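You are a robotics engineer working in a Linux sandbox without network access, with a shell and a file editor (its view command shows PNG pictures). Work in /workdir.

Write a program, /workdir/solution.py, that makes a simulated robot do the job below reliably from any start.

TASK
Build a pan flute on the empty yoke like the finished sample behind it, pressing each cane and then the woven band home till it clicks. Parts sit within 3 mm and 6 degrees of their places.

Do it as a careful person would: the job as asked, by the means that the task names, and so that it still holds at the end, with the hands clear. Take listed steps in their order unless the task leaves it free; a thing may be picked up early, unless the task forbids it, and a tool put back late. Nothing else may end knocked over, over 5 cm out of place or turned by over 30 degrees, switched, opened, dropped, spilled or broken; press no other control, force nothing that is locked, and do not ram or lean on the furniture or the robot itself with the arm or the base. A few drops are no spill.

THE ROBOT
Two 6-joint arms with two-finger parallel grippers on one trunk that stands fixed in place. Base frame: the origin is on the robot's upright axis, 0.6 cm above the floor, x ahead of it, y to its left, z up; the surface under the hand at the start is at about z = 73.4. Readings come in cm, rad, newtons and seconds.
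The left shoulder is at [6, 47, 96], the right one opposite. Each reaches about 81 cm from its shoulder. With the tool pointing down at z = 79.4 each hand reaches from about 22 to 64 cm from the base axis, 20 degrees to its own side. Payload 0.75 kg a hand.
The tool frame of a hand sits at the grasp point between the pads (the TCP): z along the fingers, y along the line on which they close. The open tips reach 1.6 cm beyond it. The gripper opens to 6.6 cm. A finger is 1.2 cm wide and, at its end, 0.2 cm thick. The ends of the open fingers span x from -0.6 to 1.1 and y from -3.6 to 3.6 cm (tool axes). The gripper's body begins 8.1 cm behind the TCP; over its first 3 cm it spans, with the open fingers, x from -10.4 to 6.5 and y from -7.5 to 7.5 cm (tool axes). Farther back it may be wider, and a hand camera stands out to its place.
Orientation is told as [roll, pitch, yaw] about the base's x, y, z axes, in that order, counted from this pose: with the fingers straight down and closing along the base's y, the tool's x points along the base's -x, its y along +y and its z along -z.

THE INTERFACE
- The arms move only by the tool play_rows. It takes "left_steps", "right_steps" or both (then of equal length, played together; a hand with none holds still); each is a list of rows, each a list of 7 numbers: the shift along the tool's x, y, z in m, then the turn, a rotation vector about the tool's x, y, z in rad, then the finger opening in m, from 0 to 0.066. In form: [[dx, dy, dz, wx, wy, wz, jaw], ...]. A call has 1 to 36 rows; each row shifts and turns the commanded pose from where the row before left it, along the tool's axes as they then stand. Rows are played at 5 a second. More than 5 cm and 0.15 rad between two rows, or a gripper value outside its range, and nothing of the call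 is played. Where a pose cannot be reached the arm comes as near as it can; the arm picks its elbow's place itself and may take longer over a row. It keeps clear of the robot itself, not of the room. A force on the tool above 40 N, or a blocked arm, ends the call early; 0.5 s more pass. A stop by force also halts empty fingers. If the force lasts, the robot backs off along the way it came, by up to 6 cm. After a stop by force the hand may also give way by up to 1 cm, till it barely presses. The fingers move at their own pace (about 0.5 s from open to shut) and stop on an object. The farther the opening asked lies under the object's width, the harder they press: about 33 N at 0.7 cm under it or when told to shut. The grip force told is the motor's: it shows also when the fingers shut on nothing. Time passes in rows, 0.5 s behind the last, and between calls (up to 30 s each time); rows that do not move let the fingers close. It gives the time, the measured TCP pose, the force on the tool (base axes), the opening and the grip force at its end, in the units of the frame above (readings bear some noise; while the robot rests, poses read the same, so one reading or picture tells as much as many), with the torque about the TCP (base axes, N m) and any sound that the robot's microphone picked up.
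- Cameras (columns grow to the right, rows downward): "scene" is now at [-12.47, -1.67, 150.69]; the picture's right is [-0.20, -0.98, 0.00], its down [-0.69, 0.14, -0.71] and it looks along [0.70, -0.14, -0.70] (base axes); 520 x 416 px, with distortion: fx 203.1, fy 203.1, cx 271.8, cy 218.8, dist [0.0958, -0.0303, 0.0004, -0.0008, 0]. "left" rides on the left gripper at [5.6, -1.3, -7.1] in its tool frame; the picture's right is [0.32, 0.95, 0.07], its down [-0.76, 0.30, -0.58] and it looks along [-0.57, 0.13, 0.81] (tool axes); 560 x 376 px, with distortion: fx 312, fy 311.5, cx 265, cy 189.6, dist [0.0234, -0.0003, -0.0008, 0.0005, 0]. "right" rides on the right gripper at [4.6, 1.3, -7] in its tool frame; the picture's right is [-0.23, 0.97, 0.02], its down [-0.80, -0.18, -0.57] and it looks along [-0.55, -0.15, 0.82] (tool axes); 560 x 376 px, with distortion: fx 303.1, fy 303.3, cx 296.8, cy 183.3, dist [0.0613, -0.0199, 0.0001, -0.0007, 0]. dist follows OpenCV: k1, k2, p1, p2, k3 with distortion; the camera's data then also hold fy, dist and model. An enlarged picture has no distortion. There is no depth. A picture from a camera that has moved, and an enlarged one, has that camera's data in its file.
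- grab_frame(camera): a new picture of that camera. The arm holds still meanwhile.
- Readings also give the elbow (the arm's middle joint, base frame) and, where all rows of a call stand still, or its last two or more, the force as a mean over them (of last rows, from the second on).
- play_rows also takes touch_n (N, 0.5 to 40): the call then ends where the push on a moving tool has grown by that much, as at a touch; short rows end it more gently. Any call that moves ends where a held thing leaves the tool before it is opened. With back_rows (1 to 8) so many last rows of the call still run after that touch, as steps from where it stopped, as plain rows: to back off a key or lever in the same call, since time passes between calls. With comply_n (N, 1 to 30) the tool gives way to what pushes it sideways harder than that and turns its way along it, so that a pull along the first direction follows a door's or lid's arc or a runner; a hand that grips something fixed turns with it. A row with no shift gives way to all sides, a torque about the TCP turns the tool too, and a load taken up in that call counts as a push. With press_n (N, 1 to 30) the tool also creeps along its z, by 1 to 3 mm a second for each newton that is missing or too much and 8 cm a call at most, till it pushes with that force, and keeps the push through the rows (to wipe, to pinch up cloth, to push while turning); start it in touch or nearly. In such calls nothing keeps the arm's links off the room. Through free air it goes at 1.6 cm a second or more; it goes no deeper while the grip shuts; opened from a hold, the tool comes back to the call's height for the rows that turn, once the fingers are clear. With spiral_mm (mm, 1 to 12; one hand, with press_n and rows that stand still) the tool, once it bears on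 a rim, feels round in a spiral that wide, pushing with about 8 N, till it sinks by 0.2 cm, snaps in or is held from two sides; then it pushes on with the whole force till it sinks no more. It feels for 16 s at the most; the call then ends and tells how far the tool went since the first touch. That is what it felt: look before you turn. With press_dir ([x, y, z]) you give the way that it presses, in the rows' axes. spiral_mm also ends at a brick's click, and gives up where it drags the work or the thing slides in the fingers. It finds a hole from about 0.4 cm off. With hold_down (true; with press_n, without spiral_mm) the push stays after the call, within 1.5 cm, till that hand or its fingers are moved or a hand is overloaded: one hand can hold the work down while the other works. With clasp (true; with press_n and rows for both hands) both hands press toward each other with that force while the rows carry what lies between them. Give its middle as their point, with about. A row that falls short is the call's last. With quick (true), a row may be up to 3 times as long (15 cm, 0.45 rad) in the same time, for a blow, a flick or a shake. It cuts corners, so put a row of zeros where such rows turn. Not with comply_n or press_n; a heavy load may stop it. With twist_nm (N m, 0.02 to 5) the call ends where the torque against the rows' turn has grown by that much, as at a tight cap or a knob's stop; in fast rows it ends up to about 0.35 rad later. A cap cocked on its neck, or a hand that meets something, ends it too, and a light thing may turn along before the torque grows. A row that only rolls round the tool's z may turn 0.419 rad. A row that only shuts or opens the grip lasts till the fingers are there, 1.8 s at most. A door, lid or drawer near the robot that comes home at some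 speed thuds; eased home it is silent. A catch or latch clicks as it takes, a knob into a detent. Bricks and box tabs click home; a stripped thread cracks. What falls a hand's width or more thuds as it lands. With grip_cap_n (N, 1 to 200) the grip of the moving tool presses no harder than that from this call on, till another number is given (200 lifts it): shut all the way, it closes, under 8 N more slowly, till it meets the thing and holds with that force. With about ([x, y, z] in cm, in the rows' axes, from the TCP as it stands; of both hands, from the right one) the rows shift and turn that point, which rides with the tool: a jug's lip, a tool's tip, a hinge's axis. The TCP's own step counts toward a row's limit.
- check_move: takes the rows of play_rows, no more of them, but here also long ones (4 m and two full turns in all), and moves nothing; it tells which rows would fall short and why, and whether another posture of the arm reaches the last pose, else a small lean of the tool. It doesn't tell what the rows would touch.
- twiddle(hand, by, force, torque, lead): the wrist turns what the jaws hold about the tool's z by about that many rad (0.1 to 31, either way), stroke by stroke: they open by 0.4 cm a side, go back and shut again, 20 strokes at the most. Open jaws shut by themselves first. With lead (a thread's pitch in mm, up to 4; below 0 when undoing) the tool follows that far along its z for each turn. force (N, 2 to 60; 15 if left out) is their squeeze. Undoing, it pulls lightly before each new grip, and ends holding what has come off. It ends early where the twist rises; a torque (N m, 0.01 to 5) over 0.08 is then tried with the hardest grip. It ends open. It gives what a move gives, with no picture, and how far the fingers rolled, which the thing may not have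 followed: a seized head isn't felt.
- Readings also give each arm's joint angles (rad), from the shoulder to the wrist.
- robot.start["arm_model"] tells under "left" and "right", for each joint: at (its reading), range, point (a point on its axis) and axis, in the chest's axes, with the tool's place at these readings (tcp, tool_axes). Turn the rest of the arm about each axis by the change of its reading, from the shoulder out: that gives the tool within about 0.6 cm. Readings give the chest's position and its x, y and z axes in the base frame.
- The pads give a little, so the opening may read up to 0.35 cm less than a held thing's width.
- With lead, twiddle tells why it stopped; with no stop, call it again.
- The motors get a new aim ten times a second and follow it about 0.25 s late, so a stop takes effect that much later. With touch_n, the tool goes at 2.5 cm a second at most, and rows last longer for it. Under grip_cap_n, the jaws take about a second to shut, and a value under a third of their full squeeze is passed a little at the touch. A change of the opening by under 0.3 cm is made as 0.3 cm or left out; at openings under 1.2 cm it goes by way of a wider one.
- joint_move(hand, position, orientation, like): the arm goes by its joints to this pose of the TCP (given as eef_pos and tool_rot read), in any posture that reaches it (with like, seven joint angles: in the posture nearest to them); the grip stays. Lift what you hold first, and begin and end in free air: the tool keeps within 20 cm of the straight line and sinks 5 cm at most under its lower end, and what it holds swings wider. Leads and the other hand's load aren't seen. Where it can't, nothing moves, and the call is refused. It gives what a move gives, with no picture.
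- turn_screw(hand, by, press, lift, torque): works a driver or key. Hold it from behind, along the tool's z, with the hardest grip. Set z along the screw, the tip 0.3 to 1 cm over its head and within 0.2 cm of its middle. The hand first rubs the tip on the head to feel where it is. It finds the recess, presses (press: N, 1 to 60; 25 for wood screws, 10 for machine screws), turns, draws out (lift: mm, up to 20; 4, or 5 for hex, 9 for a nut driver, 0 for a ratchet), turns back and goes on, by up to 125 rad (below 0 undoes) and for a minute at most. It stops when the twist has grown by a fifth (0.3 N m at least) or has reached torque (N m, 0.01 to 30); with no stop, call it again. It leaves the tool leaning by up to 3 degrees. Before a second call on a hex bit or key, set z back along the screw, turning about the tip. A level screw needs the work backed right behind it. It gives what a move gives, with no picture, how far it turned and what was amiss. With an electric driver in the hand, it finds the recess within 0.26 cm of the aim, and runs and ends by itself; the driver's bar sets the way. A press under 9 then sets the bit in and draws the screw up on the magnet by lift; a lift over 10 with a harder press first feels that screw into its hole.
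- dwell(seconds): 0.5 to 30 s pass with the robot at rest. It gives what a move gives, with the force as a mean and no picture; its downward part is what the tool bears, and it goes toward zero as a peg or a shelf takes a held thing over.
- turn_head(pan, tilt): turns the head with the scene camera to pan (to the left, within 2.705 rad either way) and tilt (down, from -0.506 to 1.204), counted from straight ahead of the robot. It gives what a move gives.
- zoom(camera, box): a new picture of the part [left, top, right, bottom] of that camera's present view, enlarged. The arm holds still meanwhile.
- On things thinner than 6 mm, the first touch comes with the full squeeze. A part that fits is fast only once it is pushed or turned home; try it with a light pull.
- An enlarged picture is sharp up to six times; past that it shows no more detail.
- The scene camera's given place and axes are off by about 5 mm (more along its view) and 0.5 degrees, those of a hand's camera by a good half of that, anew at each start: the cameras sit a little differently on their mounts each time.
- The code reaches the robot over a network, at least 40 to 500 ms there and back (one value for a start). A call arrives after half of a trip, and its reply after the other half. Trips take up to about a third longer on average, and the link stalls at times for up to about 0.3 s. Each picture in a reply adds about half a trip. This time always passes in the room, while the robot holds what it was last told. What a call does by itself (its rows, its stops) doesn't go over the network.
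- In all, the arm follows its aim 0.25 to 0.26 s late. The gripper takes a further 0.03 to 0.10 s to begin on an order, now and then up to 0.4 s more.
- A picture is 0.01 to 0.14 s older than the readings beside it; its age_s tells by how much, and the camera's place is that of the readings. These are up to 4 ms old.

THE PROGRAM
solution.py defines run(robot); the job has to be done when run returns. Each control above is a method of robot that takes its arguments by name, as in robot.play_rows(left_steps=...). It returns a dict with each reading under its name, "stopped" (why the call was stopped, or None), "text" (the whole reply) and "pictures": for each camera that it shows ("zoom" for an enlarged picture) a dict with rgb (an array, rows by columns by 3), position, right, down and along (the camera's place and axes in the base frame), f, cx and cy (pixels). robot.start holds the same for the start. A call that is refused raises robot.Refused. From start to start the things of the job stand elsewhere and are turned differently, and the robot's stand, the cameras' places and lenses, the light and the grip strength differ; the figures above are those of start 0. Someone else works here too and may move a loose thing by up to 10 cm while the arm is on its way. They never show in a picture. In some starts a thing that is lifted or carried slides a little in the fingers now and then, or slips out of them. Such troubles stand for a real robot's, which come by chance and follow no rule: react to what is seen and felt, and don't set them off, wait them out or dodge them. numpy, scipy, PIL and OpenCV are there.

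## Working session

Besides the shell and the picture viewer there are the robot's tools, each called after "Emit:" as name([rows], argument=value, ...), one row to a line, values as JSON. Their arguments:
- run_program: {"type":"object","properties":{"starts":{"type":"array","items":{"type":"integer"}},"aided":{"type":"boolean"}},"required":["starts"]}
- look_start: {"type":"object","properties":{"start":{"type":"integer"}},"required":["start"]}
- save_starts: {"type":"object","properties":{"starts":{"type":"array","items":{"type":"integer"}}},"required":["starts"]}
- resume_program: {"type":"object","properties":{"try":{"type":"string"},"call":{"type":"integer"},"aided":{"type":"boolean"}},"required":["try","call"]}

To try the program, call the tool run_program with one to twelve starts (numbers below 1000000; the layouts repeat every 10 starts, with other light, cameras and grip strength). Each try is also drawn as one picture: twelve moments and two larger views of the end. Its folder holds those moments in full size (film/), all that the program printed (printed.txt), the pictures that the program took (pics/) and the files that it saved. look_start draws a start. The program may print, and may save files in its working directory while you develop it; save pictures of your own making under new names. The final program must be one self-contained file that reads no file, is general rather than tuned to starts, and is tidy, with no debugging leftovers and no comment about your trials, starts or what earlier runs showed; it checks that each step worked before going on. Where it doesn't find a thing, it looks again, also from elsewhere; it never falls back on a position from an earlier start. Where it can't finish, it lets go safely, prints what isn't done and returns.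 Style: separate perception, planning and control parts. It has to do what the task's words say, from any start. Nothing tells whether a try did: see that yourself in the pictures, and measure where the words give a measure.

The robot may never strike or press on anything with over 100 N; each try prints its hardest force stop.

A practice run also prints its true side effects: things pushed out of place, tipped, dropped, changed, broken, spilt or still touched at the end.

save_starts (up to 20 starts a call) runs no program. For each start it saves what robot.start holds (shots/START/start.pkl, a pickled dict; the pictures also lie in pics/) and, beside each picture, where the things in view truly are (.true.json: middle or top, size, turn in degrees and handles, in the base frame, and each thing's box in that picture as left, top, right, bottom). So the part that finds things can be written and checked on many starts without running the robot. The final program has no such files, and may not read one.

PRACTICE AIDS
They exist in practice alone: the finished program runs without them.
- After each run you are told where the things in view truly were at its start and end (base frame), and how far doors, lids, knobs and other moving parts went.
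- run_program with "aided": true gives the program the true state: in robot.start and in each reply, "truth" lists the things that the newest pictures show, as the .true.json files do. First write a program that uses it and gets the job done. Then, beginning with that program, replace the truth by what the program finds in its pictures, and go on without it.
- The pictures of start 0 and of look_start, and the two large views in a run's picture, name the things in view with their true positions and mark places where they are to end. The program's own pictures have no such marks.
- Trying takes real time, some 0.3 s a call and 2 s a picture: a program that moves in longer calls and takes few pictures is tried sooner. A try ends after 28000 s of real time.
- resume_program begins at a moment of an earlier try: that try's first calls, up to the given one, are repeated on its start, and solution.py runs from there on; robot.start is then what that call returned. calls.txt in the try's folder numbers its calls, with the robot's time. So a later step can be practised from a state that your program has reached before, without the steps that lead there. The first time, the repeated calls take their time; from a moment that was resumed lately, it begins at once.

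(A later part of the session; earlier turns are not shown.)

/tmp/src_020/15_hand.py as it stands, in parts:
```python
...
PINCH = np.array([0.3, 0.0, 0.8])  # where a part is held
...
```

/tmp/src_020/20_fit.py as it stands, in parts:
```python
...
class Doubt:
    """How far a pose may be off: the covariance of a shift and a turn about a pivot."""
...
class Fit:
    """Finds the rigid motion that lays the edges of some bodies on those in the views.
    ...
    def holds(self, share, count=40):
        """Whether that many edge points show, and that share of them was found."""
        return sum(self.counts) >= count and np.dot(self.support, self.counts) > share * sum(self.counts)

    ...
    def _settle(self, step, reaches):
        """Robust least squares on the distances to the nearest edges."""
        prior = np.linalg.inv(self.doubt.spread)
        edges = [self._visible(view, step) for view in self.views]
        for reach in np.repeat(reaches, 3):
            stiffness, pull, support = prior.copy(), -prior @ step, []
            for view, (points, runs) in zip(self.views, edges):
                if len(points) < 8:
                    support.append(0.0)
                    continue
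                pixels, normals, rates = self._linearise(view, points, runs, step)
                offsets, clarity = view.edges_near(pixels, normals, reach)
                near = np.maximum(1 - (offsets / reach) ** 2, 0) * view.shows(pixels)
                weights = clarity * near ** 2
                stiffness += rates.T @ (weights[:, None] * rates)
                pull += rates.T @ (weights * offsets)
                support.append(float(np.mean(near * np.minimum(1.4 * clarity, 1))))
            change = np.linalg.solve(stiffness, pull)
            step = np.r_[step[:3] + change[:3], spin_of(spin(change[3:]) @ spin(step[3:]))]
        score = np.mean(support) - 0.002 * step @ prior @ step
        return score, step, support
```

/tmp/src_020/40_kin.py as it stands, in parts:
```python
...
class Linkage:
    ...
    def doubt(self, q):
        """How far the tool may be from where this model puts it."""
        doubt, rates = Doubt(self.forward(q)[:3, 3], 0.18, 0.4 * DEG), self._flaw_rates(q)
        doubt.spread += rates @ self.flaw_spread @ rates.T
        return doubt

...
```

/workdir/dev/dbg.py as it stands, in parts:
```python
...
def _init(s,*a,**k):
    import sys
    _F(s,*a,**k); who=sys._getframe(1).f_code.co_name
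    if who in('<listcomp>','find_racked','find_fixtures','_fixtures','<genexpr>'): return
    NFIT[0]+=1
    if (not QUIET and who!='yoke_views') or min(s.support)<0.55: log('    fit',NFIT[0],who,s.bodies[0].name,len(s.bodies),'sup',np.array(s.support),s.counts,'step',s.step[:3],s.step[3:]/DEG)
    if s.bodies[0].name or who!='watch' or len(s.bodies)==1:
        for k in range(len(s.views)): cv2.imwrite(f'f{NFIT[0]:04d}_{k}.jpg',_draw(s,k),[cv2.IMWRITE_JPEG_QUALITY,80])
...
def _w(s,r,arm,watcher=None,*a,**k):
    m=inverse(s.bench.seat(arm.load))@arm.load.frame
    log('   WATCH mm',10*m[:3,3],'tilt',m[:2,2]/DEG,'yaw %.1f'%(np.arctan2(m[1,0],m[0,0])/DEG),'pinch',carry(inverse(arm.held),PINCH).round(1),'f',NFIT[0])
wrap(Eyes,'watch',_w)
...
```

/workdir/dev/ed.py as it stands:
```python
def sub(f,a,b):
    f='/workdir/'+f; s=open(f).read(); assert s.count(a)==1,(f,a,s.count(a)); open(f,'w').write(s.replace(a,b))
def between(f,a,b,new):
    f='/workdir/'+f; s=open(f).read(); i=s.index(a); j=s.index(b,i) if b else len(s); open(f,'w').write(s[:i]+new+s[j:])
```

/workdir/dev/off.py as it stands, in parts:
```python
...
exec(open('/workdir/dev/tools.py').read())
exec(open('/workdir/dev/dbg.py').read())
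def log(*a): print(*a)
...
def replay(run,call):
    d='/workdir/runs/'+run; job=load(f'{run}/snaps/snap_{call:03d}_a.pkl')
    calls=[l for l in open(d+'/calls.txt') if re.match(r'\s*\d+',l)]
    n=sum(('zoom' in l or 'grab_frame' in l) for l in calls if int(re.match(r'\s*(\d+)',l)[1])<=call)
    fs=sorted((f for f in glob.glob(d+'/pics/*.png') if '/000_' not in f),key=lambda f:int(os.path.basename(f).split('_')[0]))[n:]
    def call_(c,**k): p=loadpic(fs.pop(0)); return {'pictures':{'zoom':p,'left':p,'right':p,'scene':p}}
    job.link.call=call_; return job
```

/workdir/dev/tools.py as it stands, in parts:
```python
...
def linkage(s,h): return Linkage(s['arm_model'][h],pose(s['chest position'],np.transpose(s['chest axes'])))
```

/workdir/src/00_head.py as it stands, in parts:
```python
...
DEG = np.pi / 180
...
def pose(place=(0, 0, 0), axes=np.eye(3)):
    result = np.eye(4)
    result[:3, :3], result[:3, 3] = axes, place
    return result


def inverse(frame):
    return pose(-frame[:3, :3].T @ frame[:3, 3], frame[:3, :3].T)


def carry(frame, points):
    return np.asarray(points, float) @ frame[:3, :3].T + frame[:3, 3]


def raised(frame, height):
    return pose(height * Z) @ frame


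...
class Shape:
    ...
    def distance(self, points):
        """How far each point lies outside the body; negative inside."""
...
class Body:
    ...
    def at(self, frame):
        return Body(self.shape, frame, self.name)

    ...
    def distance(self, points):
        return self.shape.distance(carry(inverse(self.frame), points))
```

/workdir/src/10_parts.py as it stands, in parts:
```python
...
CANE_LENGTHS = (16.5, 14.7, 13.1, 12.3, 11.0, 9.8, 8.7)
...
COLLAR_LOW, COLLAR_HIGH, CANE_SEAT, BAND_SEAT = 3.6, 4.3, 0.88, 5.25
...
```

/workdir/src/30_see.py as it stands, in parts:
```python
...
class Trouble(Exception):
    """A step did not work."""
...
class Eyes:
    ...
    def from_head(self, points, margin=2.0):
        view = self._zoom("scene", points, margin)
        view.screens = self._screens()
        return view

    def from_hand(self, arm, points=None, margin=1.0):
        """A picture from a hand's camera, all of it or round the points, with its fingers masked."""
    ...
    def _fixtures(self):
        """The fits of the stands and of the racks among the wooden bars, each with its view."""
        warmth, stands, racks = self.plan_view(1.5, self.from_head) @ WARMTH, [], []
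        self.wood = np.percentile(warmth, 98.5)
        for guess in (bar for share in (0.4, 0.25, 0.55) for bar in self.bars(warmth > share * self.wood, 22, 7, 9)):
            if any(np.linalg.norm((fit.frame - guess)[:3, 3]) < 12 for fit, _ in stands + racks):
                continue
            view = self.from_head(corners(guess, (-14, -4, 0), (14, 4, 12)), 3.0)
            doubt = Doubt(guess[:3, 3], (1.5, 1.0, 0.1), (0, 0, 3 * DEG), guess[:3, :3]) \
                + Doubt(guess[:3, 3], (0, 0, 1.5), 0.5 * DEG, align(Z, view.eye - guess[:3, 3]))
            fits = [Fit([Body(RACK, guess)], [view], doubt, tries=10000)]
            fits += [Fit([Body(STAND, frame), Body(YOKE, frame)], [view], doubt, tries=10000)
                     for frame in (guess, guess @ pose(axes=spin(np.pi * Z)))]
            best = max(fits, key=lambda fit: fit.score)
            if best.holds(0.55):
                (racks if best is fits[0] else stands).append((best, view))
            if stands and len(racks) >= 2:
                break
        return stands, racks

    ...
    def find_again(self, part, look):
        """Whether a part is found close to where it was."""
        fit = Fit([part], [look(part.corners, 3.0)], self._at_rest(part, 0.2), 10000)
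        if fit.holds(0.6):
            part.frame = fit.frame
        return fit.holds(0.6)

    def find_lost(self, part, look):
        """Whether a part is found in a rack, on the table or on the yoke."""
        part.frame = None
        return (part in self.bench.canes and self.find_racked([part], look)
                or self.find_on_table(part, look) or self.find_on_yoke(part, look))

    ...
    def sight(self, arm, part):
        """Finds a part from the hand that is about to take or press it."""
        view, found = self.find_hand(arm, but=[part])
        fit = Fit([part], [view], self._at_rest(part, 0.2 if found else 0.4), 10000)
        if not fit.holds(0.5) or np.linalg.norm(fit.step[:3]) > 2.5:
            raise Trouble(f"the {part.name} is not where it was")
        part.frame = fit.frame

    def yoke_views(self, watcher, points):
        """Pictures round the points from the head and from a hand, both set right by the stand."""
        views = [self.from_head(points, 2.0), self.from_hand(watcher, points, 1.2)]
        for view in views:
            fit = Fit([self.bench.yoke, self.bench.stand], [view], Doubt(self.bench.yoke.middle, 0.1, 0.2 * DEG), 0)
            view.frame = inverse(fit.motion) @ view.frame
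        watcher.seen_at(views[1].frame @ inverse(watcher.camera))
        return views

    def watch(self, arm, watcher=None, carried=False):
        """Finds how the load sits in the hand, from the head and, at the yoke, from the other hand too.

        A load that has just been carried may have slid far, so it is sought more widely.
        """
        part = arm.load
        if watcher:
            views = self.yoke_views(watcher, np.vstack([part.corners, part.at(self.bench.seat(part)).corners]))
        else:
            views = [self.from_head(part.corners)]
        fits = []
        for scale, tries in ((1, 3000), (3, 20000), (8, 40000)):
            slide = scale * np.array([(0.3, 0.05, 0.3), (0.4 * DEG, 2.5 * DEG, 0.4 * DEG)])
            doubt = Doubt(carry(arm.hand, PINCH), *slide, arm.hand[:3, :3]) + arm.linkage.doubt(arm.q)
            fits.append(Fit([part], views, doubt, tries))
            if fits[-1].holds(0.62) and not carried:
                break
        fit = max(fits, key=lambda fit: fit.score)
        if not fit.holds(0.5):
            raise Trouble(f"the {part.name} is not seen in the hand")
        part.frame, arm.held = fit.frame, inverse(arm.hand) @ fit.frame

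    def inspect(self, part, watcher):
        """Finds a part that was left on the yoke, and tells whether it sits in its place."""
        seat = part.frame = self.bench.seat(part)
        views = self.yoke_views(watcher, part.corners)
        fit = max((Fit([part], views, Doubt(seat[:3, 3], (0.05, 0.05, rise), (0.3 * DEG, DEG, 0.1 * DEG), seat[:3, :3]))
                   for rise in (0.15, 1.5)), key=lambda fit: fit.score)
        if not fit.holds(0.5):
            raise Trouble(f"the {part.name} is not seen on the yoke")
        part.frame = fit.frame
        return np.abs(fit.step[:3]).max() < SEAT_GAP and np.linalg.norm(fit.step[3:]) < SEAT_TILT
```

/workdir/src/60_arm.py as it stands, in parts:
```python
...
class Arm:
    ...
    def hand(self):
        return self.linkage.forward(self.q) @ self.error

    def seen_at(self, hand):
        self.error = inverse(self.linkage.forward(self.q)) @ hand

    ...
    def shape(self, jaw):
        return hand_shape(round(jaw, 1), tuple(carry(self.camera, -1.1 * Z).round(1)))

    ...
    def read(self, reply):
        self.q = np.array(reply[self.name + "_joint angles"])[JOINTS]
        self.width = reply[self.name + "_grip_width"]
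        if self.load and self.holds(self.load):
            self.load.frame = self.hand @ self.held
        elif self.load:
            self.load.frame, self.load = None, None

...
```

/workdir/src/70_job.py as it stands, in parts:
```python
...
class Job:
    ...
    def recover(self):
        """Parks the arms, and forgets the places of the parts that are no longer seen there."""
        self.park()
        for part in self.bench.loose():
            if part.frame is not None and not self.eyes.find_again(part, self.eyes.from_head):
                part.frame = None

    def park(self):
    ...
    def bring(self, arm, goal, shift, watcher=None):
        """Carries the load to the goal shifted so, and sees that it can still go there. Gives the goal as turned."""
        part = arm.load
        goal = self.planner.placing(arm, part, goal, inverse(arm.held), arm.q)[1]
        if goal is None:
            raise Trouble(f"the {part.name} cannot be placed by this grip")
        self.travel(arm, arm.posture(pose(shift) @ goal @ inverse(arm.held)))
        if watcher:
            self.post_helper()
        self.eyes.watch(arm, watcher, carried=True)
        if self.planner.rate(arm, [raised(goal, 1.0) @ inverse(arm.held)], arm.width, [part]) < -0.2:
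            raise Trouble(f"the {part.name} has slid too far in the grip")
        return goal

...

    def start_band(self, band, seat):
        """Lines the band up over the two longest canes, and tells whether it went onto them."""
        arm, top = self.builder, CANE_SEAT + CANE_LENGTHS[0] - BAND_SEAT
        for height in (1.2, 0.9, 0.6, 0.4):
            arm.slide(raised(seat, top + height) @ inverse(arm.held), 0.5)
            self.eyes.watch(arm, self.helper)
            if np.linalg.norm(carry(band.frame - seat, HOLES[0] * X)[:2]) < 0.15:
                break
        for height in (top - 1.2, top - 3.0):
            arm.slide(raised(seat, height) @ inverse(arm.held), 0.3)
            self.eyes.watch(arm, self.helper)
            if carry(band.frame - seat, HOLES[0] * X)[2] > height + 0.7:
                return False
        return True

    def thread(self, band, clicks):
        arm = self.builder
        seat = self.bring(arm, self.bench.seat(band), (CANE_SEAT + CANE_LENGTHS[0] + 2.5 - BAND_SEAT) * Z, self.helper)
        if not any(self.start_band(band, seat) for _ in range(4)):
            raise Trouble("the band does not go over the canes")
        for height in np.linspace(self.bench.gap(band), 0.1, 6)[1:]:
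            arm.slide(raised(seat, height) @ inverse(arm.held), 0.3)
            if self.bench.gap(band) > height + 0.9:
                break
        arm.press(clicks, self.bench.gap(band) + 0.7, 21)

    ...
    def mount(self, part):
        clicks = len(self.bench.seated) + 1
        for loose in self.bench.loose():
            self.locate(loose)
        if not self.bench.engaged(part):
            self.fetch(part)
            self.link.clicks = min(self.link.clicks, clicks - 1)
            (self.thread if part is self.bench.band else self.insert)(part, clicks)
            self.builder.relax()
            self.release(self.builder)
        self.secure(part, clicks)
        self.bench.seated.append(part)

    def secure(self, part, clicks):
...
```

View /tmp/o.png

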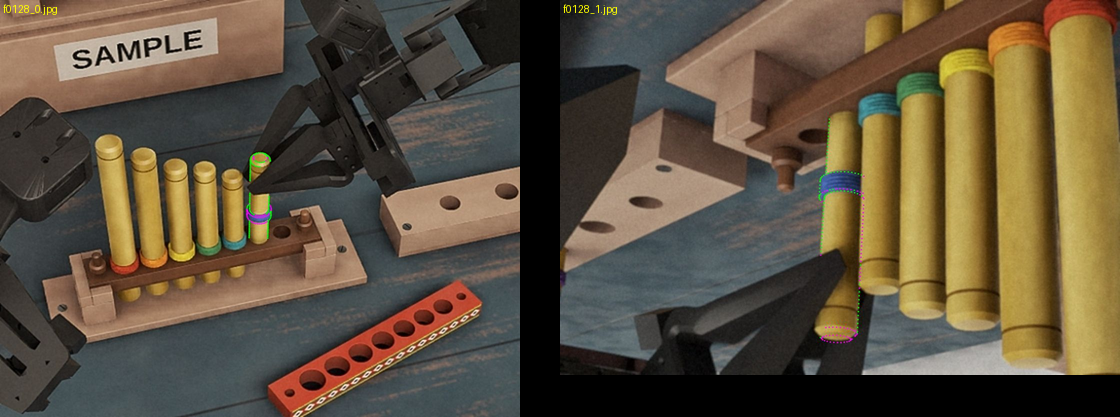

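```bash
cd /workdir && python3 - <<'EOF'
exec(open('/workdir/dev/ed.py').read())
f='src/30_see.py'
between(f,'    def yoke_views(','    def watch(','''    def _register(self, view):
        """The fit of the flute, as far as it is built, in a view. The stand helps out while there is little of it."""
        bench = self.bench
        bodies = [bench.yoke, *bench.seated] + [bench.stand] * (len(bench.seated) < 2)
        fit = Fit(bodies, [view], Doubt(bench.yoke.middle, 0.1, 0.2 * DEG), tries=0)
        if fit.holds(0.68):
            return fit
        return max(fit, Fit(bodies, [view], Doubt(bench.yoke.middle, 0.3, 1.5 * DEG), 10000), key=score)

    def yoke_views(self, watcher, points):
        """Pictures round the points and the yoke from the head and from a hand, both set right by the flute."""
        views = [self.from_head(np.vstack([points, self.bench.yoke.corners])), self.from_hand(watcher, points, 1.2)]
        fits = [self._register(view) for view in views]
        if fits[0].holds(0.6) and np.linalg.norm(fits[0].step * (1, 1, 1, 15, 15, 15)) > 0.8:
            for body in (self.bench.yoke, *self.bench.seated):
                body.frame = fits[0].motion @ body.frame
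            raise Trouble("the yoke has shifted on its stand")
        for view, fit in zip(views, fits):
            view.frame = inverse(fit.motion) @ view.frame
        watcher.seen_at(views[1].frame @ inverse(watcher.camera))
        return views

''')
between(f,'        fits = []\n        for scale','        if not fit.holds(0.5):\n            raise Trouble(f"the {part.name} is not seen in the hand")','''        fit, pinch = None, carry(arm.hand, PINCH)
        for scale, tries in ((1, 3000), (3, 20000), (8, 40000)):
            slide = scale * np.array([(0.3, 0.05, 0.3), (0.4 * DEG, 2.5 * DEG, 0.4 * DEG)])
            wider = Fit([part], views, Doubt(pinch, *slide, arm.hand[:3, :3]) + arm.linkage.doubt(arm.q), tries)
            pinched = part.at(wider.frame).distance([pinch])[0] < 0.5
            if fit is None or pinched and wider.score > fit.score + 0.03:
                fit = wider
            if fit.holds(0.56) and not carried:
                break
''')
s=open(f).read().replace('key=lambda fit: fit.score','key=score'); open(f,'w').write(s)
sub(f,'''        if fit.holds(0.6):
            part.frame = fit.frame
        return fit.holds(0.6)

    def find_lost''','''        part.frame = fit.frame if fit.holds(0.6) and np.linalg.norm(fit.step[:3]) < 1.0 else None

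    def find_lost''')
sub(f,'"""Whether a part is found close to where it was."""','"""Finds a part close to where it was, or else forgets its place."""')
sub(f,'''        part.frame = None
        return (part in''','''        return (part in''')
sub(f,'np.linalg.norm(fit.step[:3]) > 2.5','np.linalg.norm(fit.step[:3]) > 1.5')
f='src/20_fit.py'
sub(f,'''        score = np.mean(support) - 0.002 * step @ prior @ step
        return score, step, support
''','''        return np.mean(support) - 0.002 * step @ prior @ step, step, support


def score(fit):
    return fit.score
''')
f='src/70_job.py'
sub(f,'''            if part.frame is not None and not self.eyes.find_again(part, self.eyes.from_head):
                part.frame = None
''','''            if part.frame is not None:
                self.eyes.find_again(part, self.eyes.from_head)
''')
sub(f,'[part]) < -0.2:','[part]) < -0.7:')
sub(f,'''        self.bench.seated.append(part)
''','''        part.frame = self.bench.seat(part)
        self.bench.seated.append(part)
''')
between(f,'    def start_band(','        for height in np.linspace(self.bench.gap','''    def pass_over(self, band, cane):
        """Lines the band's hole up over its cane and lowers it, trying a little to each side if it catches."""
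        arm, seat = self.builder, self.bench.seat(band)
        hole, _, top = carry(inverse(seat) @ cane.frame, cane.shape.high[2] * Z)
        for aside in 0.18 * np.array([0 * X, Y, -Y, X, -X]):
            goal = seat @ pose(aside + top * Z)
            for height in (0.9, 0.7, 0.5, 0.4):
                miss = carry(band.frame - goal, hole * X)
                if np.hypot(*miss[:2]) < 0.14 and 0.25 < miss[2] < 1.3:
                    break
                arm.slide(raised(goal, height) @ inverse(arm.held), 0.5)
                self.eyes.watch(arm, self.helper)
            arm.slide(raised(goal, -1.2) @ inverse(arm.held), 0.3)
            self.eyes.watch(arm, self.helper)
            if carry(band.frame - goal, hole * X)[2] < -0.55:
                return
        raise Trouble(f"the band does not go over the {cane.name}")

    def thread(self, band, clicks):
        arm, above = self.builder, (CANE_SEAT + CANE_LENGTHS[0] + 2.5 - BAND_SEAT) * Z
        seat = self.bring(arm, self.bench.seat(band), above, self.helper)
        for cane in self.bench.canes[:2]:
            self.pass_over(band, cane)
''')
sub('dev/dbg.py',"who!='yoke_views') or min(s.support)<0.55","who!='_register') or min(s.support)<0.62")
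sub('dev/dbg.py',"if s.bodies[0].name or who!='watch' or len(s.bodies)==1:","if who!='_register' or min(s.support)<0.62:")
EOF
cat > /tmp/a.py <<'EOF'
exec(open('/workdir/dev/off.py').read())
def log(*a): 
    if 'WATCH' in a[0] or '_register' in a: print(*a)
for run,calls in (('023_start102',(339,348,354,360)),('023_start101',(284,289,332))):
  for call in calls:
    job=replay(run,call); b=job.bench
    for c in b.seated: c.frame=b.seat(c)
    t=time.time()
    try: job.eyes.watch(job.builder,job.helper)
    except Trouble as e: print(e)
    print(round(time.time()-t,2))
EOF
python3 /tmp/a.py; for s in 100 103 104 105 106 107 108 109 115 119; do echo == $s; sed -n '/> thread/,/> secure/p' runs/023_start$s/dbg.txt | grep "WATCH\|start_band\|PRESS\|heard" | sed -e 's/  */ /g' -e 's/ f [0-9]*$//' -e 's/WATCH mm//' -e 's/yaw.*pinch/p/' | tail -n +3 | cut -c1-70 | head -12; grep -c "push_home band" runs/023_start$s/dbg.txt; done
```

```text
== 100
[327]  [ 1.47 -1.45 128.95] tilt [-0.65 0.21] p [ 3.2 -0. 1.6]
[330]  [ -2.13 -1.28 129.97] tilt [0.27 0.04] p [ 3.2 -0. 1.6]
[333]  [ 0.54 0.09 125.7 ] tilt [-0.1 -0.02] p [3.2 0. 1.6]
[336]  [ -0.1 0.35 110.91] tilt [0.06 0.38] p [3.2 0. 1.6]
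[339]  [ 0.72 -0.01 90.6 ] tilt [-0.04 -0.15] p [ 3.2 -0. 1.6]
[347] TEXT heard: snap
[347] PRESS calls 3 moved [ 0.44 0.61 -1.8 ]
0
== 103
[425]  [ 1.81 0.87 130.66] tilt [-0.36 -0.53] p [ 8.7 -0.1 1.5]
[428]  [ -0.26 0.68 132.08] tilt [ 0.19 -0.25] p [ 8.7 -0.1 1.4]
[431]  [ 0.6 0.48 106.51] tilt [0.1 0.17] p [ 8.7 -0.1 1.4]
[434]  [ 0.32 0.03 92.56] tilt [0.35 0.07] p [ 8.7 -0.1 1.4]
[443] PRESS calls 4 moved [ 0.25 0.12 -2.84]
1
== 104
[432]  [ 0.12 -0.38 130.19] tilt [-0.58 -0.42] p [3. 0.1 1.3]
[435]  [ 0.99 1.26 108.36] tilt [-0.06 0.26] p [ 3.1 -0. 1.3]
[438]  [ 0.64 1.36 92.62] tilt [ 0.08 -0.08] p [ 3. -0. 1.4]
[447] TEXT heard: snap
[447] PRESS calls 4 moved [-0.19 -0.68 -7.11]
0
== 105
[383]  [ 0.78 -0.18 132.08] tilt [ 0.03 -0.16] p [-8.6 0.1 1.5]
[386]  [ 0.25 0.81 105.13] tilt [-0.25 0.14] p [-8.5 0. 1.4]
[389]  [ 0.08 1.56 96.77] tilt [-0.08 -0.32] p [-8.5 -0. 1.5]
[398] PRESS calls 4 moved [-0.01 1. -4.58]
1
== 106
[415]  [ 2.15 0.41 130.79] tilt [-0.03 0.06] p [ 8.4 -0.1 1.3]
[418]  [ -0.34 0.99 131.02] tilt [ 0.08 -0.5 ] p [ 8.4 -0. 1.3]
[421]  [ -0.77 1.14 115. ] tilt [ 2.6 -0.39] p [ 8.4 -0. 1.4]
[421] > start_band band t=756
[424]  [ 1.03 -1.5 133.1 ] tilt [0.05 2.62] p [8.4 0.1 1.3]
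[427]  [ 0.55 -2.16 128.85] tilt [-0.32 3.68] p [8.4 0.1 1.2]
[430]  [ -0.69 -0.72 127.03] tilt [ 0.13 -0.17] p [8.4 0.1 1.2]
[433]  [ -1.45 0.54 117.19] tilt [ 2.92 -0.1 ] p [8.4 0.1 1.1]
[433] > start_band band t=769
[436]  [ 1.2 0.11 131.41] tilt [-0.19 -0.24] p [8.3 0.1 1.2]
[439]  [ -0.07 1.44 106.82] tilt [-0.18 -3.76] p [ 8.4 -0. 1.4]
[442]  [ 0.66 1.84 91.92] tilt [ 0.28 -1.05] p [ 8.4 -0.1 1.4]
1
== 107
[412]  [ 0.24 -1.01 133.9 ] tilt [-0.23 2.17] p [ 8.5 -0. 0.8]
[415]  [ 1.02 1.61 106.3 ] tilt [-0.06 -2.39] p [ 8.4 -0.1 1.1]
[418]  [-0.14 2.64 92.32] tilt [ 0.15 -0.43] p [ 8.4 -0.2 1.1]
[426] PRESS calls 4 moved [-0.21 0.25 -0.56]
1
== 108
[349]  [ 0.01 1.25 130.44] tilt [-0.26 0.88] p [ 3.2 -0.1 1.6]
[352]  [ 0.05 0.1 132.35] tilt [ 0.01 -0.14] p [ 3.1 -0. 1.5]
[355]  [ -1.72 1.55 115.41] tilt [ 3.69 -1.08] p [ 3.1 -0.1 1.5]
[355] > start_band band t=720
[358]  [ 1.38 -0.09 129.41] tilt [ 0.58 -0.01] p [ 3.1 -0.1 1.4]
[361]  [ -0.06 -1.59 106.59] tilt [-0.02 0.4 ] p [ 3.1 -0.1 1.6]
[364]  [-0.16 1.77 94.69] tilt [ 1.53 -0.21] p [ 3. -0.1 1.6]
[372] TEXT heard: snap
[372] PRESS calls 3 moved [ 0.31 -0.19 -3.63]
0
== 109
[374]  [ 1.16 -4.97 132.22] tilt [-0. 2.25] p [-6.9 0.1 1.2]
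[377]  [ -1.01 -1.52 131.58] tilt [0.01 1.69] p [-6.9 0.2 1.1]
[380]  [ 0.31 -0.28 128.26] tilt [0.01 2.6 ] p [-6.8 0.3 1.1]
[383]  [ 0.93 6.97 123.54] tilt [-1.13 -8.28] p [-6.9 0.1 1.3]
[383] > start_band band t=879
[386]  [ 0.42 -0.54 118.48] tilt [ 1.41 -1.28] p [-6.9 -0. 1.4]
[389]  [ 0.53 -1.39 122.84] tilt [-1.37 2.21] p [-6.9 0.2 1.2]
[389] > start_band band t=887
[392]  [ -1.65 2.22 117.57] tilt [ 1.26 -0.1 ] p [-6.8 -0.2 1.5]
[395]  [ -0.88 -3.5 130.88] tilt [-0.08 1.69] p [-6.8 0.1 1.2]
[398]  [ -0.27 -1.42 126.45] tilt [0.12 2.35] p [-6.8 0.2 1.2]
[401]  [ 0.87 0.48 126.87] tilt [-0.37 -0.68] p [-6.8 0.2 1.2]
1
== 115
[403]  [ 0.21 -3.76 127.26] tilt [-0.19 0.15] p [ 5. -0.3 1.5]
[406]  [ -0.83 -3.96 134.99] tilt [0.23 1.31] p [4.9 0. 1.3]
[409]  [ 1.68 1.61 124.39] tilt [-0.37 -0.89] p [5. 0.1 1.3]
[412]  [ -0.95 0.29 128.52] tilt [ 0.27 -0.57] p [4.9 0. 1.3]
[415]  [ 0.35 1.84 105.52] tilt [ 0.26 -4.61] p [ 4.9 -0.1 1.5]
[418]  [ 0.29 0.97 92.72] tilt [-0.08 -0.22] p [ 4.9 -0.1 1.5]
[428] PRESS calls 5 moved [ 0.39 -1.88 -7.99]
1
== 119
[449]  [ 3.19 -3.38 131.7 ] tilt [-0.27 2.61] p [8.5 0. 1.2]
[452]  [ 0.05 3.24 128.8 ] tilt [ 0.14 -5.84] p [ 8.6 -0.1 1.5]
[455]  [ -0.35 -1.41 129.42] tilt [-0.18 2.44] p [ 8.5 -0. 1.2]
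[458]  [ 0.44 -2.04 125.18] tilt [-0.03 3.58] p [8.5 0.1 1.3]
[461]  [ -0.51 2.97 106.86] tilt [ 0.09 -5.19] p [ 8.5 -0.1 1.4]
[464]  [-0.04 3.14 93.09] tilt [ 0.33 -1.42] p [ 8.5 -0.2 1.4]
[474] PRESS calls 5 moved [ 0.64 -0.38 -8.4 ]
1Traceback (most recent call last):
  File "/tmp/a.py", line 9, in <module>
    try: job.eyes.watch(job.builder,job.helper)
         ~~~~~~~~~~~~~~^^^^^^^^^^^^^^^^^^^^^^^^
  File "<string>", line 42, in g
  File "/workdir/src/30_see.py", line 312, in watch
    wider = Fit([part], views, Doubt(pinch, *slide, arm.hand[:3, :3]) + arm.linkage.doubt(arm.q), tries)
  File "<string>", line 34, in _init
  File "/tmp/a.py", line 3, in log
    if 'WATCH' in a[0] or '_register' in a: print(*a)
                          ^^^^^^^^^^^^^^^^
ValueError: The truth value of an array with more than one element is ambiguous. Use a.any() or a.all()
```

```bash
cd /workdir && ls . src dev && wc -l src/*.py && cat /tmp/a.py && cat dev/off.py
```

```text
.:
dev
pics
runs
shots
solution.py
src
start0

dev:
base.py
bundle.pkl
bundle.py
dbg.py
ed.py
exp_common.py
fingers.py
lg.sh
m.png
m_left.png
m_right.png
m_scene.png
mont.py
off.py
rec.py
stats.py
t_all.py
t_tilt.py
t_x.py
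tools.py
x_body.py
x_conf.py

src:
00_head.py
10_parts.py
15_hand.py
20_fit.py
30_see.py
40_kin.py
50_plan.py
60_arm.py
70_job.py
  189 src/00_head.py
   41 src/10_parts.py
   46 src/15_hand.py
  227 src/20_fit.py
  333 src/30_see.py
   93 src/40_kin.py
  236 src/50_plan.py
  199 src/60_arm.py
  315 src/70_job.py
 1679 total
exec(open('/workdir/dev/off.py').read())
def log(*a): 
    if 'WATCH' in a[0] or '_register' in a: print(*a)
for run,calls in (('023_start102',(339,348,354,360)),('023_start101',(284,289,332))):
  for call in calls:
    job=replay(run,call); b=job.bench
    for c in b.seated: c.frame=b.seat(c)
    t=time.time()
    try: job.eyes.watch(job.builder,job.helper)
    except Trouble as e: print(e)
    print(round(time.time()-t,2))
import os
os.makedirs('/tmp/off',exist_ok=True); os.chdir('/tmp/off')
exec(open('/workdir/dev/tools.py').read())
exec(open('/workdir/dev/dbg.py').read())
def log(*a): print(*a)
class Fake: clock=0
def load(pattern):
    f=sorted(glob.glob('/workdir/runs/'+pattern))[-1]; return restore(Fake(),open(f,'rb').read(),0)
def replay(run,call):
    d='/workdir/runs/'+run; job=load(f'{run}/snaps/snap_{call:03d}_a.pkl')
    calls=[l for l in open(d+'/calls.txt') if re.match(r'\s*\d+',l)]
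    n=sum(('zoom' in l or 'grab_frame' in l) for l in calls if int(re.match(r'\s*(\d+)',l)[1])<=call)
    fs=sorted((f for f in glob.glob(d+'/pics/*.png') if '/000_' not in f),key=lambda f:int(os.path.basename(f).split('_')[0]))[n:]
    def call_(c,**k): p=loadpic(fs.pop(0)); return {'pictures':{'zoom':p,'left':p,'right':p,'scene':p}}
    job.link.call=call_; return job
```

```bash
cd /workdir && cat src/00_head.py src/10_parts.py src/15_hand.py
```

```text
"""Builds a pan flute: seven canes go into the yoke, then the woven band goes over them.

Lengths are in cm, angles in rad and forces in N. A pose is a 4 x 4 matrix in the base frame.
"""
import functools
import itertools
import re

import cv2
import numpy as np
from scipy.optimize import linear_sum_assignment
from scipy.spatial.transform import Rotation

# ======================================================================================
# Geometry
# ======================================================================================

X, Y, Z = np.eye(3)
DEG = np.pi / 180


def unit(v):
    return v / np.maximum(np.linalg.norm(v, axis=-1, keepdims=True), 1e-12)


def spin(vector):
    return Rotation.from_rotvec(vector).as_matrix()


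def spin_of(matrix):
    return Rotation.from_matrix(matrix).as_rotvec()


def angle_between(a, b):
    return float(np.arccos(np.clip(unit(a) @ unit(b), -1, 1)))


def align(a, b):
    """The smallest rotation that turns direction a into direction b."""
    return spin(unit(np.cross(a, b)) * angle_between(a, b))


def pose(place=(0, 0, 0), axes=np.eye(3)):
    result = np.eye(4)
    result[:3, :3], result[:3, 3] = axes, place
    return result


def inverse(frame):
    return pose(-frame[:3, :3].T @ frame[:3, 3], frame[:3, :3].T)


def carry(frame, points):
    return np.asarray(points, float) @ frame[:3, :3].T + frame[:3, 3]


def raised(frame, height):
    return pose(height * Z) @ frame


def offset(a, b):
    """The shift and the turn that lead from pose a to pose b, in base axes."""
    return np.r_[b[:3, 3] - a[:3, 3], spin_of(b[:3, :3] @ a[:3, :3].T)]


def turn_about(point, axes):
    """The motion that applies a rotation about a fixed point."""
    return pose(point - axes @ point, axes)


def skew(v):
    return np.cross(np.eye(3), v)


class Shape:
    """A rigid body in its own frame.

    boxes: (low corner, high corner); posts: upright cones (x, y, z0, z1, r0, r1);
    rings: level circles on its surface (x, y, z, r); lines: other edges (from, to).
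    """

    def __init__(self, boxes=(), posts=(), rings=(), lines=(), spacing=0.3):
        self.boxes = [(np.minimum(a, b), np.maximum(a, b)) for a, b in boxes]
        self.posts, self.spacing = list(posts), spacing
        lines, rings = list(lines), list(rings)
        for low, high in self.boxes:
            corners = np.array(list(itertools.product(*zip(low, high))))
            lines += [(corners[i], corners[i | bit])
                      for i in range(8) for bit in (1, 2, 4) if not i & bit]
        for x, y, z0, z1, r0, r1 in self.posts:
            rings += [ring for ring in ((x, y, z0, r0), (x, y, z1, r1)) if ring not in rings]
        self.edges = [self._line(*line) for line in lines] + [self._ring(*ring) for ring in rings]
        self.points = np.vstack(self.edges)[:, :3]
        self.low, self.high = self.points.min(0), self.points.max(0)

    def _line(self, a, b):
        a, b = np.array(a, float), np.array(b, float)
        count = max(1, round(np.linalg.norm(b - a) / self.spacing))
        steps = (np.arange(count)[:, None] + 0.5) / count
        return np.hstack([a + steps * (b - a), np.tile(unit(b - a), (count, 1))])

    def _ring(self, x, y, z, r):
        turns = np.linspace(0, 2 * np.pi, max(10, round(7 * r / self.spacing)), endpoint=False)
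        outward = np.column_stack([np.cos(turns), np.sin(turns), 0 * turns])
        return np.hstack([(x, y, z) + r * outward, np.cross(Z, outward)])

    def outline(self, eye):
        """Points on all edges and silhouettes for an eye there, and their directions."""
        edges = list(self.edges)
        for x, y, z0, z1, r0, r1 in self.posts:
            slope = (r1 - r0) / (z1 - z0)
            cosine = (r0 + slope * (eye[2] - z0)) / max(np.hypot(eye[0] - x, eye[1] - y), 1e-6)
            for side in (-1, 1) if abs(cosine) < 1 else ():
                turn = np.arctan2(eye[1] - y, eye[0] - x) + side * np.arccos(cosine)
                outward = np.array([np.cos(turn), np.sin(turn), 0])
                edges.append(self._line((x, y, z0) + r0 * outward, (x, y, z1) + r1 * outward))
        return np.hsplit(np.vstack(edges), 2)

    def hides(self, points, eye, skin=0.015):
        """Which of the points the body hides from the eye."""
        ray = eye - points
        ray[np.abs(ray) < 1e-9] = 1e-9
        hidden = np.zeros(len(points), bool)

        def crosses(low, high):
            a, b = (low + skin - points) / ray, (high - skin - points) / ray
            return np.maximum(np.minimum(a, b).max(1), 0) < np.minimum(np.maximum(a, b).min(1), 1)

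        if not crosses(self.low, self.high).any():
            return hidden
        for box in self.boxes:
            hidden |= crosses(*box)
        for x, y, z0, z1, r0, r1 in self.posts:
            a, b = (z0 + skin - points[:, 2]) / ray[:, 2], (z1 - skin - points[:, 2]) / ray[:, 2]
            enter, leave = np.maximum(np.minimum(a, b), 0), np.minimum(np.maximum(a, b), 1)
            slope = (r1 - r0) / (z1 - z0)
            offset, radius = points[:, :2] - (x, y), r0 - skin + slope * (points[:, 2] - z0)
            square = (ray[:, :2] ** 2).sum(1) - (slope * ray[:, 2]) ** 2
            linear = (offset * ray[:, :2]).sum(1) - radius * slope * ray[:, 2]
            constant = (offset ** 2).sum(1) - radius ** 2
            for t in (enter, leave, np.clip(-linear / (square + 1e-12), enter, leave)):
                hidden |= (enter < leave) & ((square * t + 2 * linear) * t + constant < 0)
        return hidden

    def distance(self, points):
        """How far each point lies outside the body; negative inside."""
        gaps = [np.maximum(low - points, points - high) for low, high in self.boxes]
        for x, y, z0, z1, r0, r1 in self.posts:
            gaps.append(np.column_stack([np.hypot(points[:, 0] - x, points[:, 1] - y) - max(r0, r1),
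                                         np.maximum(z0 - points[:, 2], points[:, 2] - z1)]))
        return np.min([np.linalg.norm(np.maximum(gap, 0), axis=1) + np.minimum(gap.max(1), 0)
                       for gap in gaps], axis=0)


class Body:
    """A shape at a pose."""

    def __init__(self, shape, frame=None, name=""):
        self.shape, self.frame, self.name = shape, frame, name

    def at(self, frame):
        return Body(self.shape, frame, self.name)

    @property
    def middle(self):
        return carry(self.frame, (self.shape.low + self.shape.high) / 2)

    @property
    def corners(self):
        return carry(self.frame, list(itertools.product(*zip(self.shape.low, self.shape.high))))

    @property
    def axis(self):
        """The direction in which the body is longest."""
        return self.frame[:3, (self.shape.high - self.shape.low).argmax()]

    def spine(self, count=9):
        """Points along the body's axis, and its radius round them."""
        _, radius, half = np.sort(self.shape.high - self.shape.low) / 2
        return self.middle + np.linspace(-1, 1, count)[:, None] * (half - 0.6 * radius) * self.axis, radius

    def hides(self, points, eye):
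        local = inverse(self.frame)
        return self.shape.hides(carry(local, points), carry(local, eye))

    def distance(self, points):
        return self.shape.distance(carry(inverse(self.frame), points))


# ======================================================================================
# The parts. Their frames have x along the row of holes, from wide to narrow, and z up.
# ======================================================================================

CANE_NAMES = ("red", "orange", "yellow", "green", "teal", "blue", "purple")
CANE_LENGTHS = (16.5, 14.7, 13.1, 12.3, 11.0, 9.8, 8.7)
CANE_RADII = (0.95, 0.91, 0.87, 0.83, 0.79, 0.75, 0.71)
HOLES = (-6.36, -4.0, -1.72, 0.48, 2.6, 4.64, 6.6)
COLLAR_LOW, COLLAR_HIGH, CANE_SEAT, BAND_SEAT = 3.6, 4.3, 0.88, 5.25
YOKE_LOW, YOKE_TOP, PEG_X = 3.1, 4.4, 8.5
BAND_HEIGHT, BAND_WIDTH, BAND_STRIPES = 1.6, 3.0, (0.2, 0.36, 1.24, 1.4)
RACK_TOP, RACK_FLOOR, RACK_PITCH = 2.6, 0.5, 5.2
SEAT_GAP, SEAT_TILT = 0.3, 6 * DEG
SIDES = (-1, 1)

STAND = Shape(
    boxes=[((-13, -3.5, 0), (13, 3.5, 0.68))]
    + [((s * 7.92, -2.38, 0.68), (s * 10.5, 2.38, YOKE_LOW)) for s in SIDES]
    + [((s * 9.6, -2.38, YOKE_LOW), (s * 10.5, 2.38, 4.1)) for s in SIDES]
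    + [((s * 7.92, t * 1.6, YOKE_LOW), (s * 9.6, t * 2.38, 4.1)) for s in SIDES for t in SIDES],
    rings=[(s * 11.9, 0, 0.68, 0.38) for s in SIDES])
YOKE = Shape(
    boxes=[((-9.5, -1.49, YOKE_LOW), (9.5, 1.49, YOKE_TOP))],
    posts=[(s * PEG_X, 0, *part) for s in SIDES for part in
           ((YOKE_TOP, 5.1, 0.64, 0.64), (5.1, 6.05, 0.34, 0.34), (6.05, 6.3, 0.34, 0.15))],
    rings=[(x, 0, YOKE_TOP, r + 0.03) for x, r in zip(HOLES, CANE_RADII)], spacing=0.22)
RACK = Shape(boxes=[((-10.5, -2.5, 0), (10.5, 2.5, RACK_TOP))],
             rings=[(s * 9.7, s * 1.7, RACK_TOP, 0.38) for s in SIDES])
BAND = Shape(
    boxes=[((-9.5, -BAND_WIDTH / 2, 0), (9.5, BAND_WIDTH / 2, BAND_HEIGHT))],
    rings=[(x, 0, z, r + 0.055) for x, r in zip(HOLES, CANE_RADII) for z in (0, BAND_HEIGHT)]
    + [(s * PEG_X, 0, z, 0.37) for s in SIDES for z in (0, BAND_HEIGHT)],
    lines=[[(end * 9.4, s * BAND_WIDTH / 2, z) for end in SIDES] for s in SIDES for z in BAND_STRIPES],
    spacing=0.22)
CANES = [Shape(posts=[(0, 0, 0, COLLAR_LOW, r, r),
                      (0, 0, COLLAR_LOW, COLLAR_HIGH, r + 0.2, r + 0.2),
                      (0, 0, COLLAR_HIGH, length - 0.24, r, r),
                      (0, 0, length - 0.24, length, r, r - 0.22)], spacing=0.15)
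         for length, r in zip(CANE_LENGTHS, CANE_RADII)]


# ======================================================================================
# The gripper, in its tool frame
# ======================================================================================

OPEN = 6.6
PINCH = np.array([0.3, 0.0, 0.8])  # where a part is held
TIP = np.array([0.82, 0.0, 1.6])  # the lowest corner of the fingers when the hand leans
# Cross-sections of a finger: z, least x, greatest x, inner and outer face beyond the opening.
FINGER = np.array([(1.6, -0.14, 0.82, 0.0, 0.25), (-1.4, -1.2, 1.44, 0.28, 1.49),
                   (-4.3, -2.5, 2.1, 0.65, 2.8), (-5.5, -3.0, 3.1, 0.8, 2.9),
                   (-7.2, -2.1, 2.1, 0.9, 2.9)])
PALM = [((-2.1, -7.5, -10.2), (3.1, 7.5, -7.2)), ((-3.8, -1.6, -13.6), (1.4, 1.6, -8.6)),
        ((-11.4, -2.6, -14.2), (-3.8, 2.6, -9.6)), ((-2.8, -2.8, -20.0), (2.8, 2.8, -13.6))]
FOREARM = Shape(posts=[(0, 0, -3, 33, 3.5, 3.5)], spacing=3)


def finger_section(z):
    return [np.interp(-z, -FINGER[:, 0], FINGER[:, k]) for k in range(1, 5)]


def finger_points(jaw, side, levels):
    return np.array([(x, side * (jaw / 2 + y), z) for z in levels
                     for cut in [finger_section(z)] for x in cut[:2] for y in cut[2:]])


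def fingertip_shape(jaw):
    """The edges of the fingertips that stand out in the hand's own camera."""
    lines = []
    for side in SIDES:
        corners = finger_points(jaw - 0.03, side, FINGER[:2, 0])
        lines += [corners[[0, 2]], corners[[3, 7]], corners[[0, 4]]]
    return Shape(lines=lines, spacing=0.1)


@functools.cache
def hand_shape(jaw, camera):
    """Boxes round the fingers, the palm and a camera at that place."""
    boxes = PALM + [(np.subtract(camera, 1.0), np.add(camera, 1.0))]
    for front, back in itertools.pairwise((1.6, 0.8, 0.0, -1.4, -3.0, -4.5, -7.2)):
        low, high, _, outer = finger_section(max(back, -5.5))
        inner = finger_section(front)[2]
        boxes += [((low, side * (jaw / 2 + inner), back), (high, side * (jaw / 2 + outer), front))
                  for side in SIDES]
    return Shape(boxes, spacing=1.2)
```

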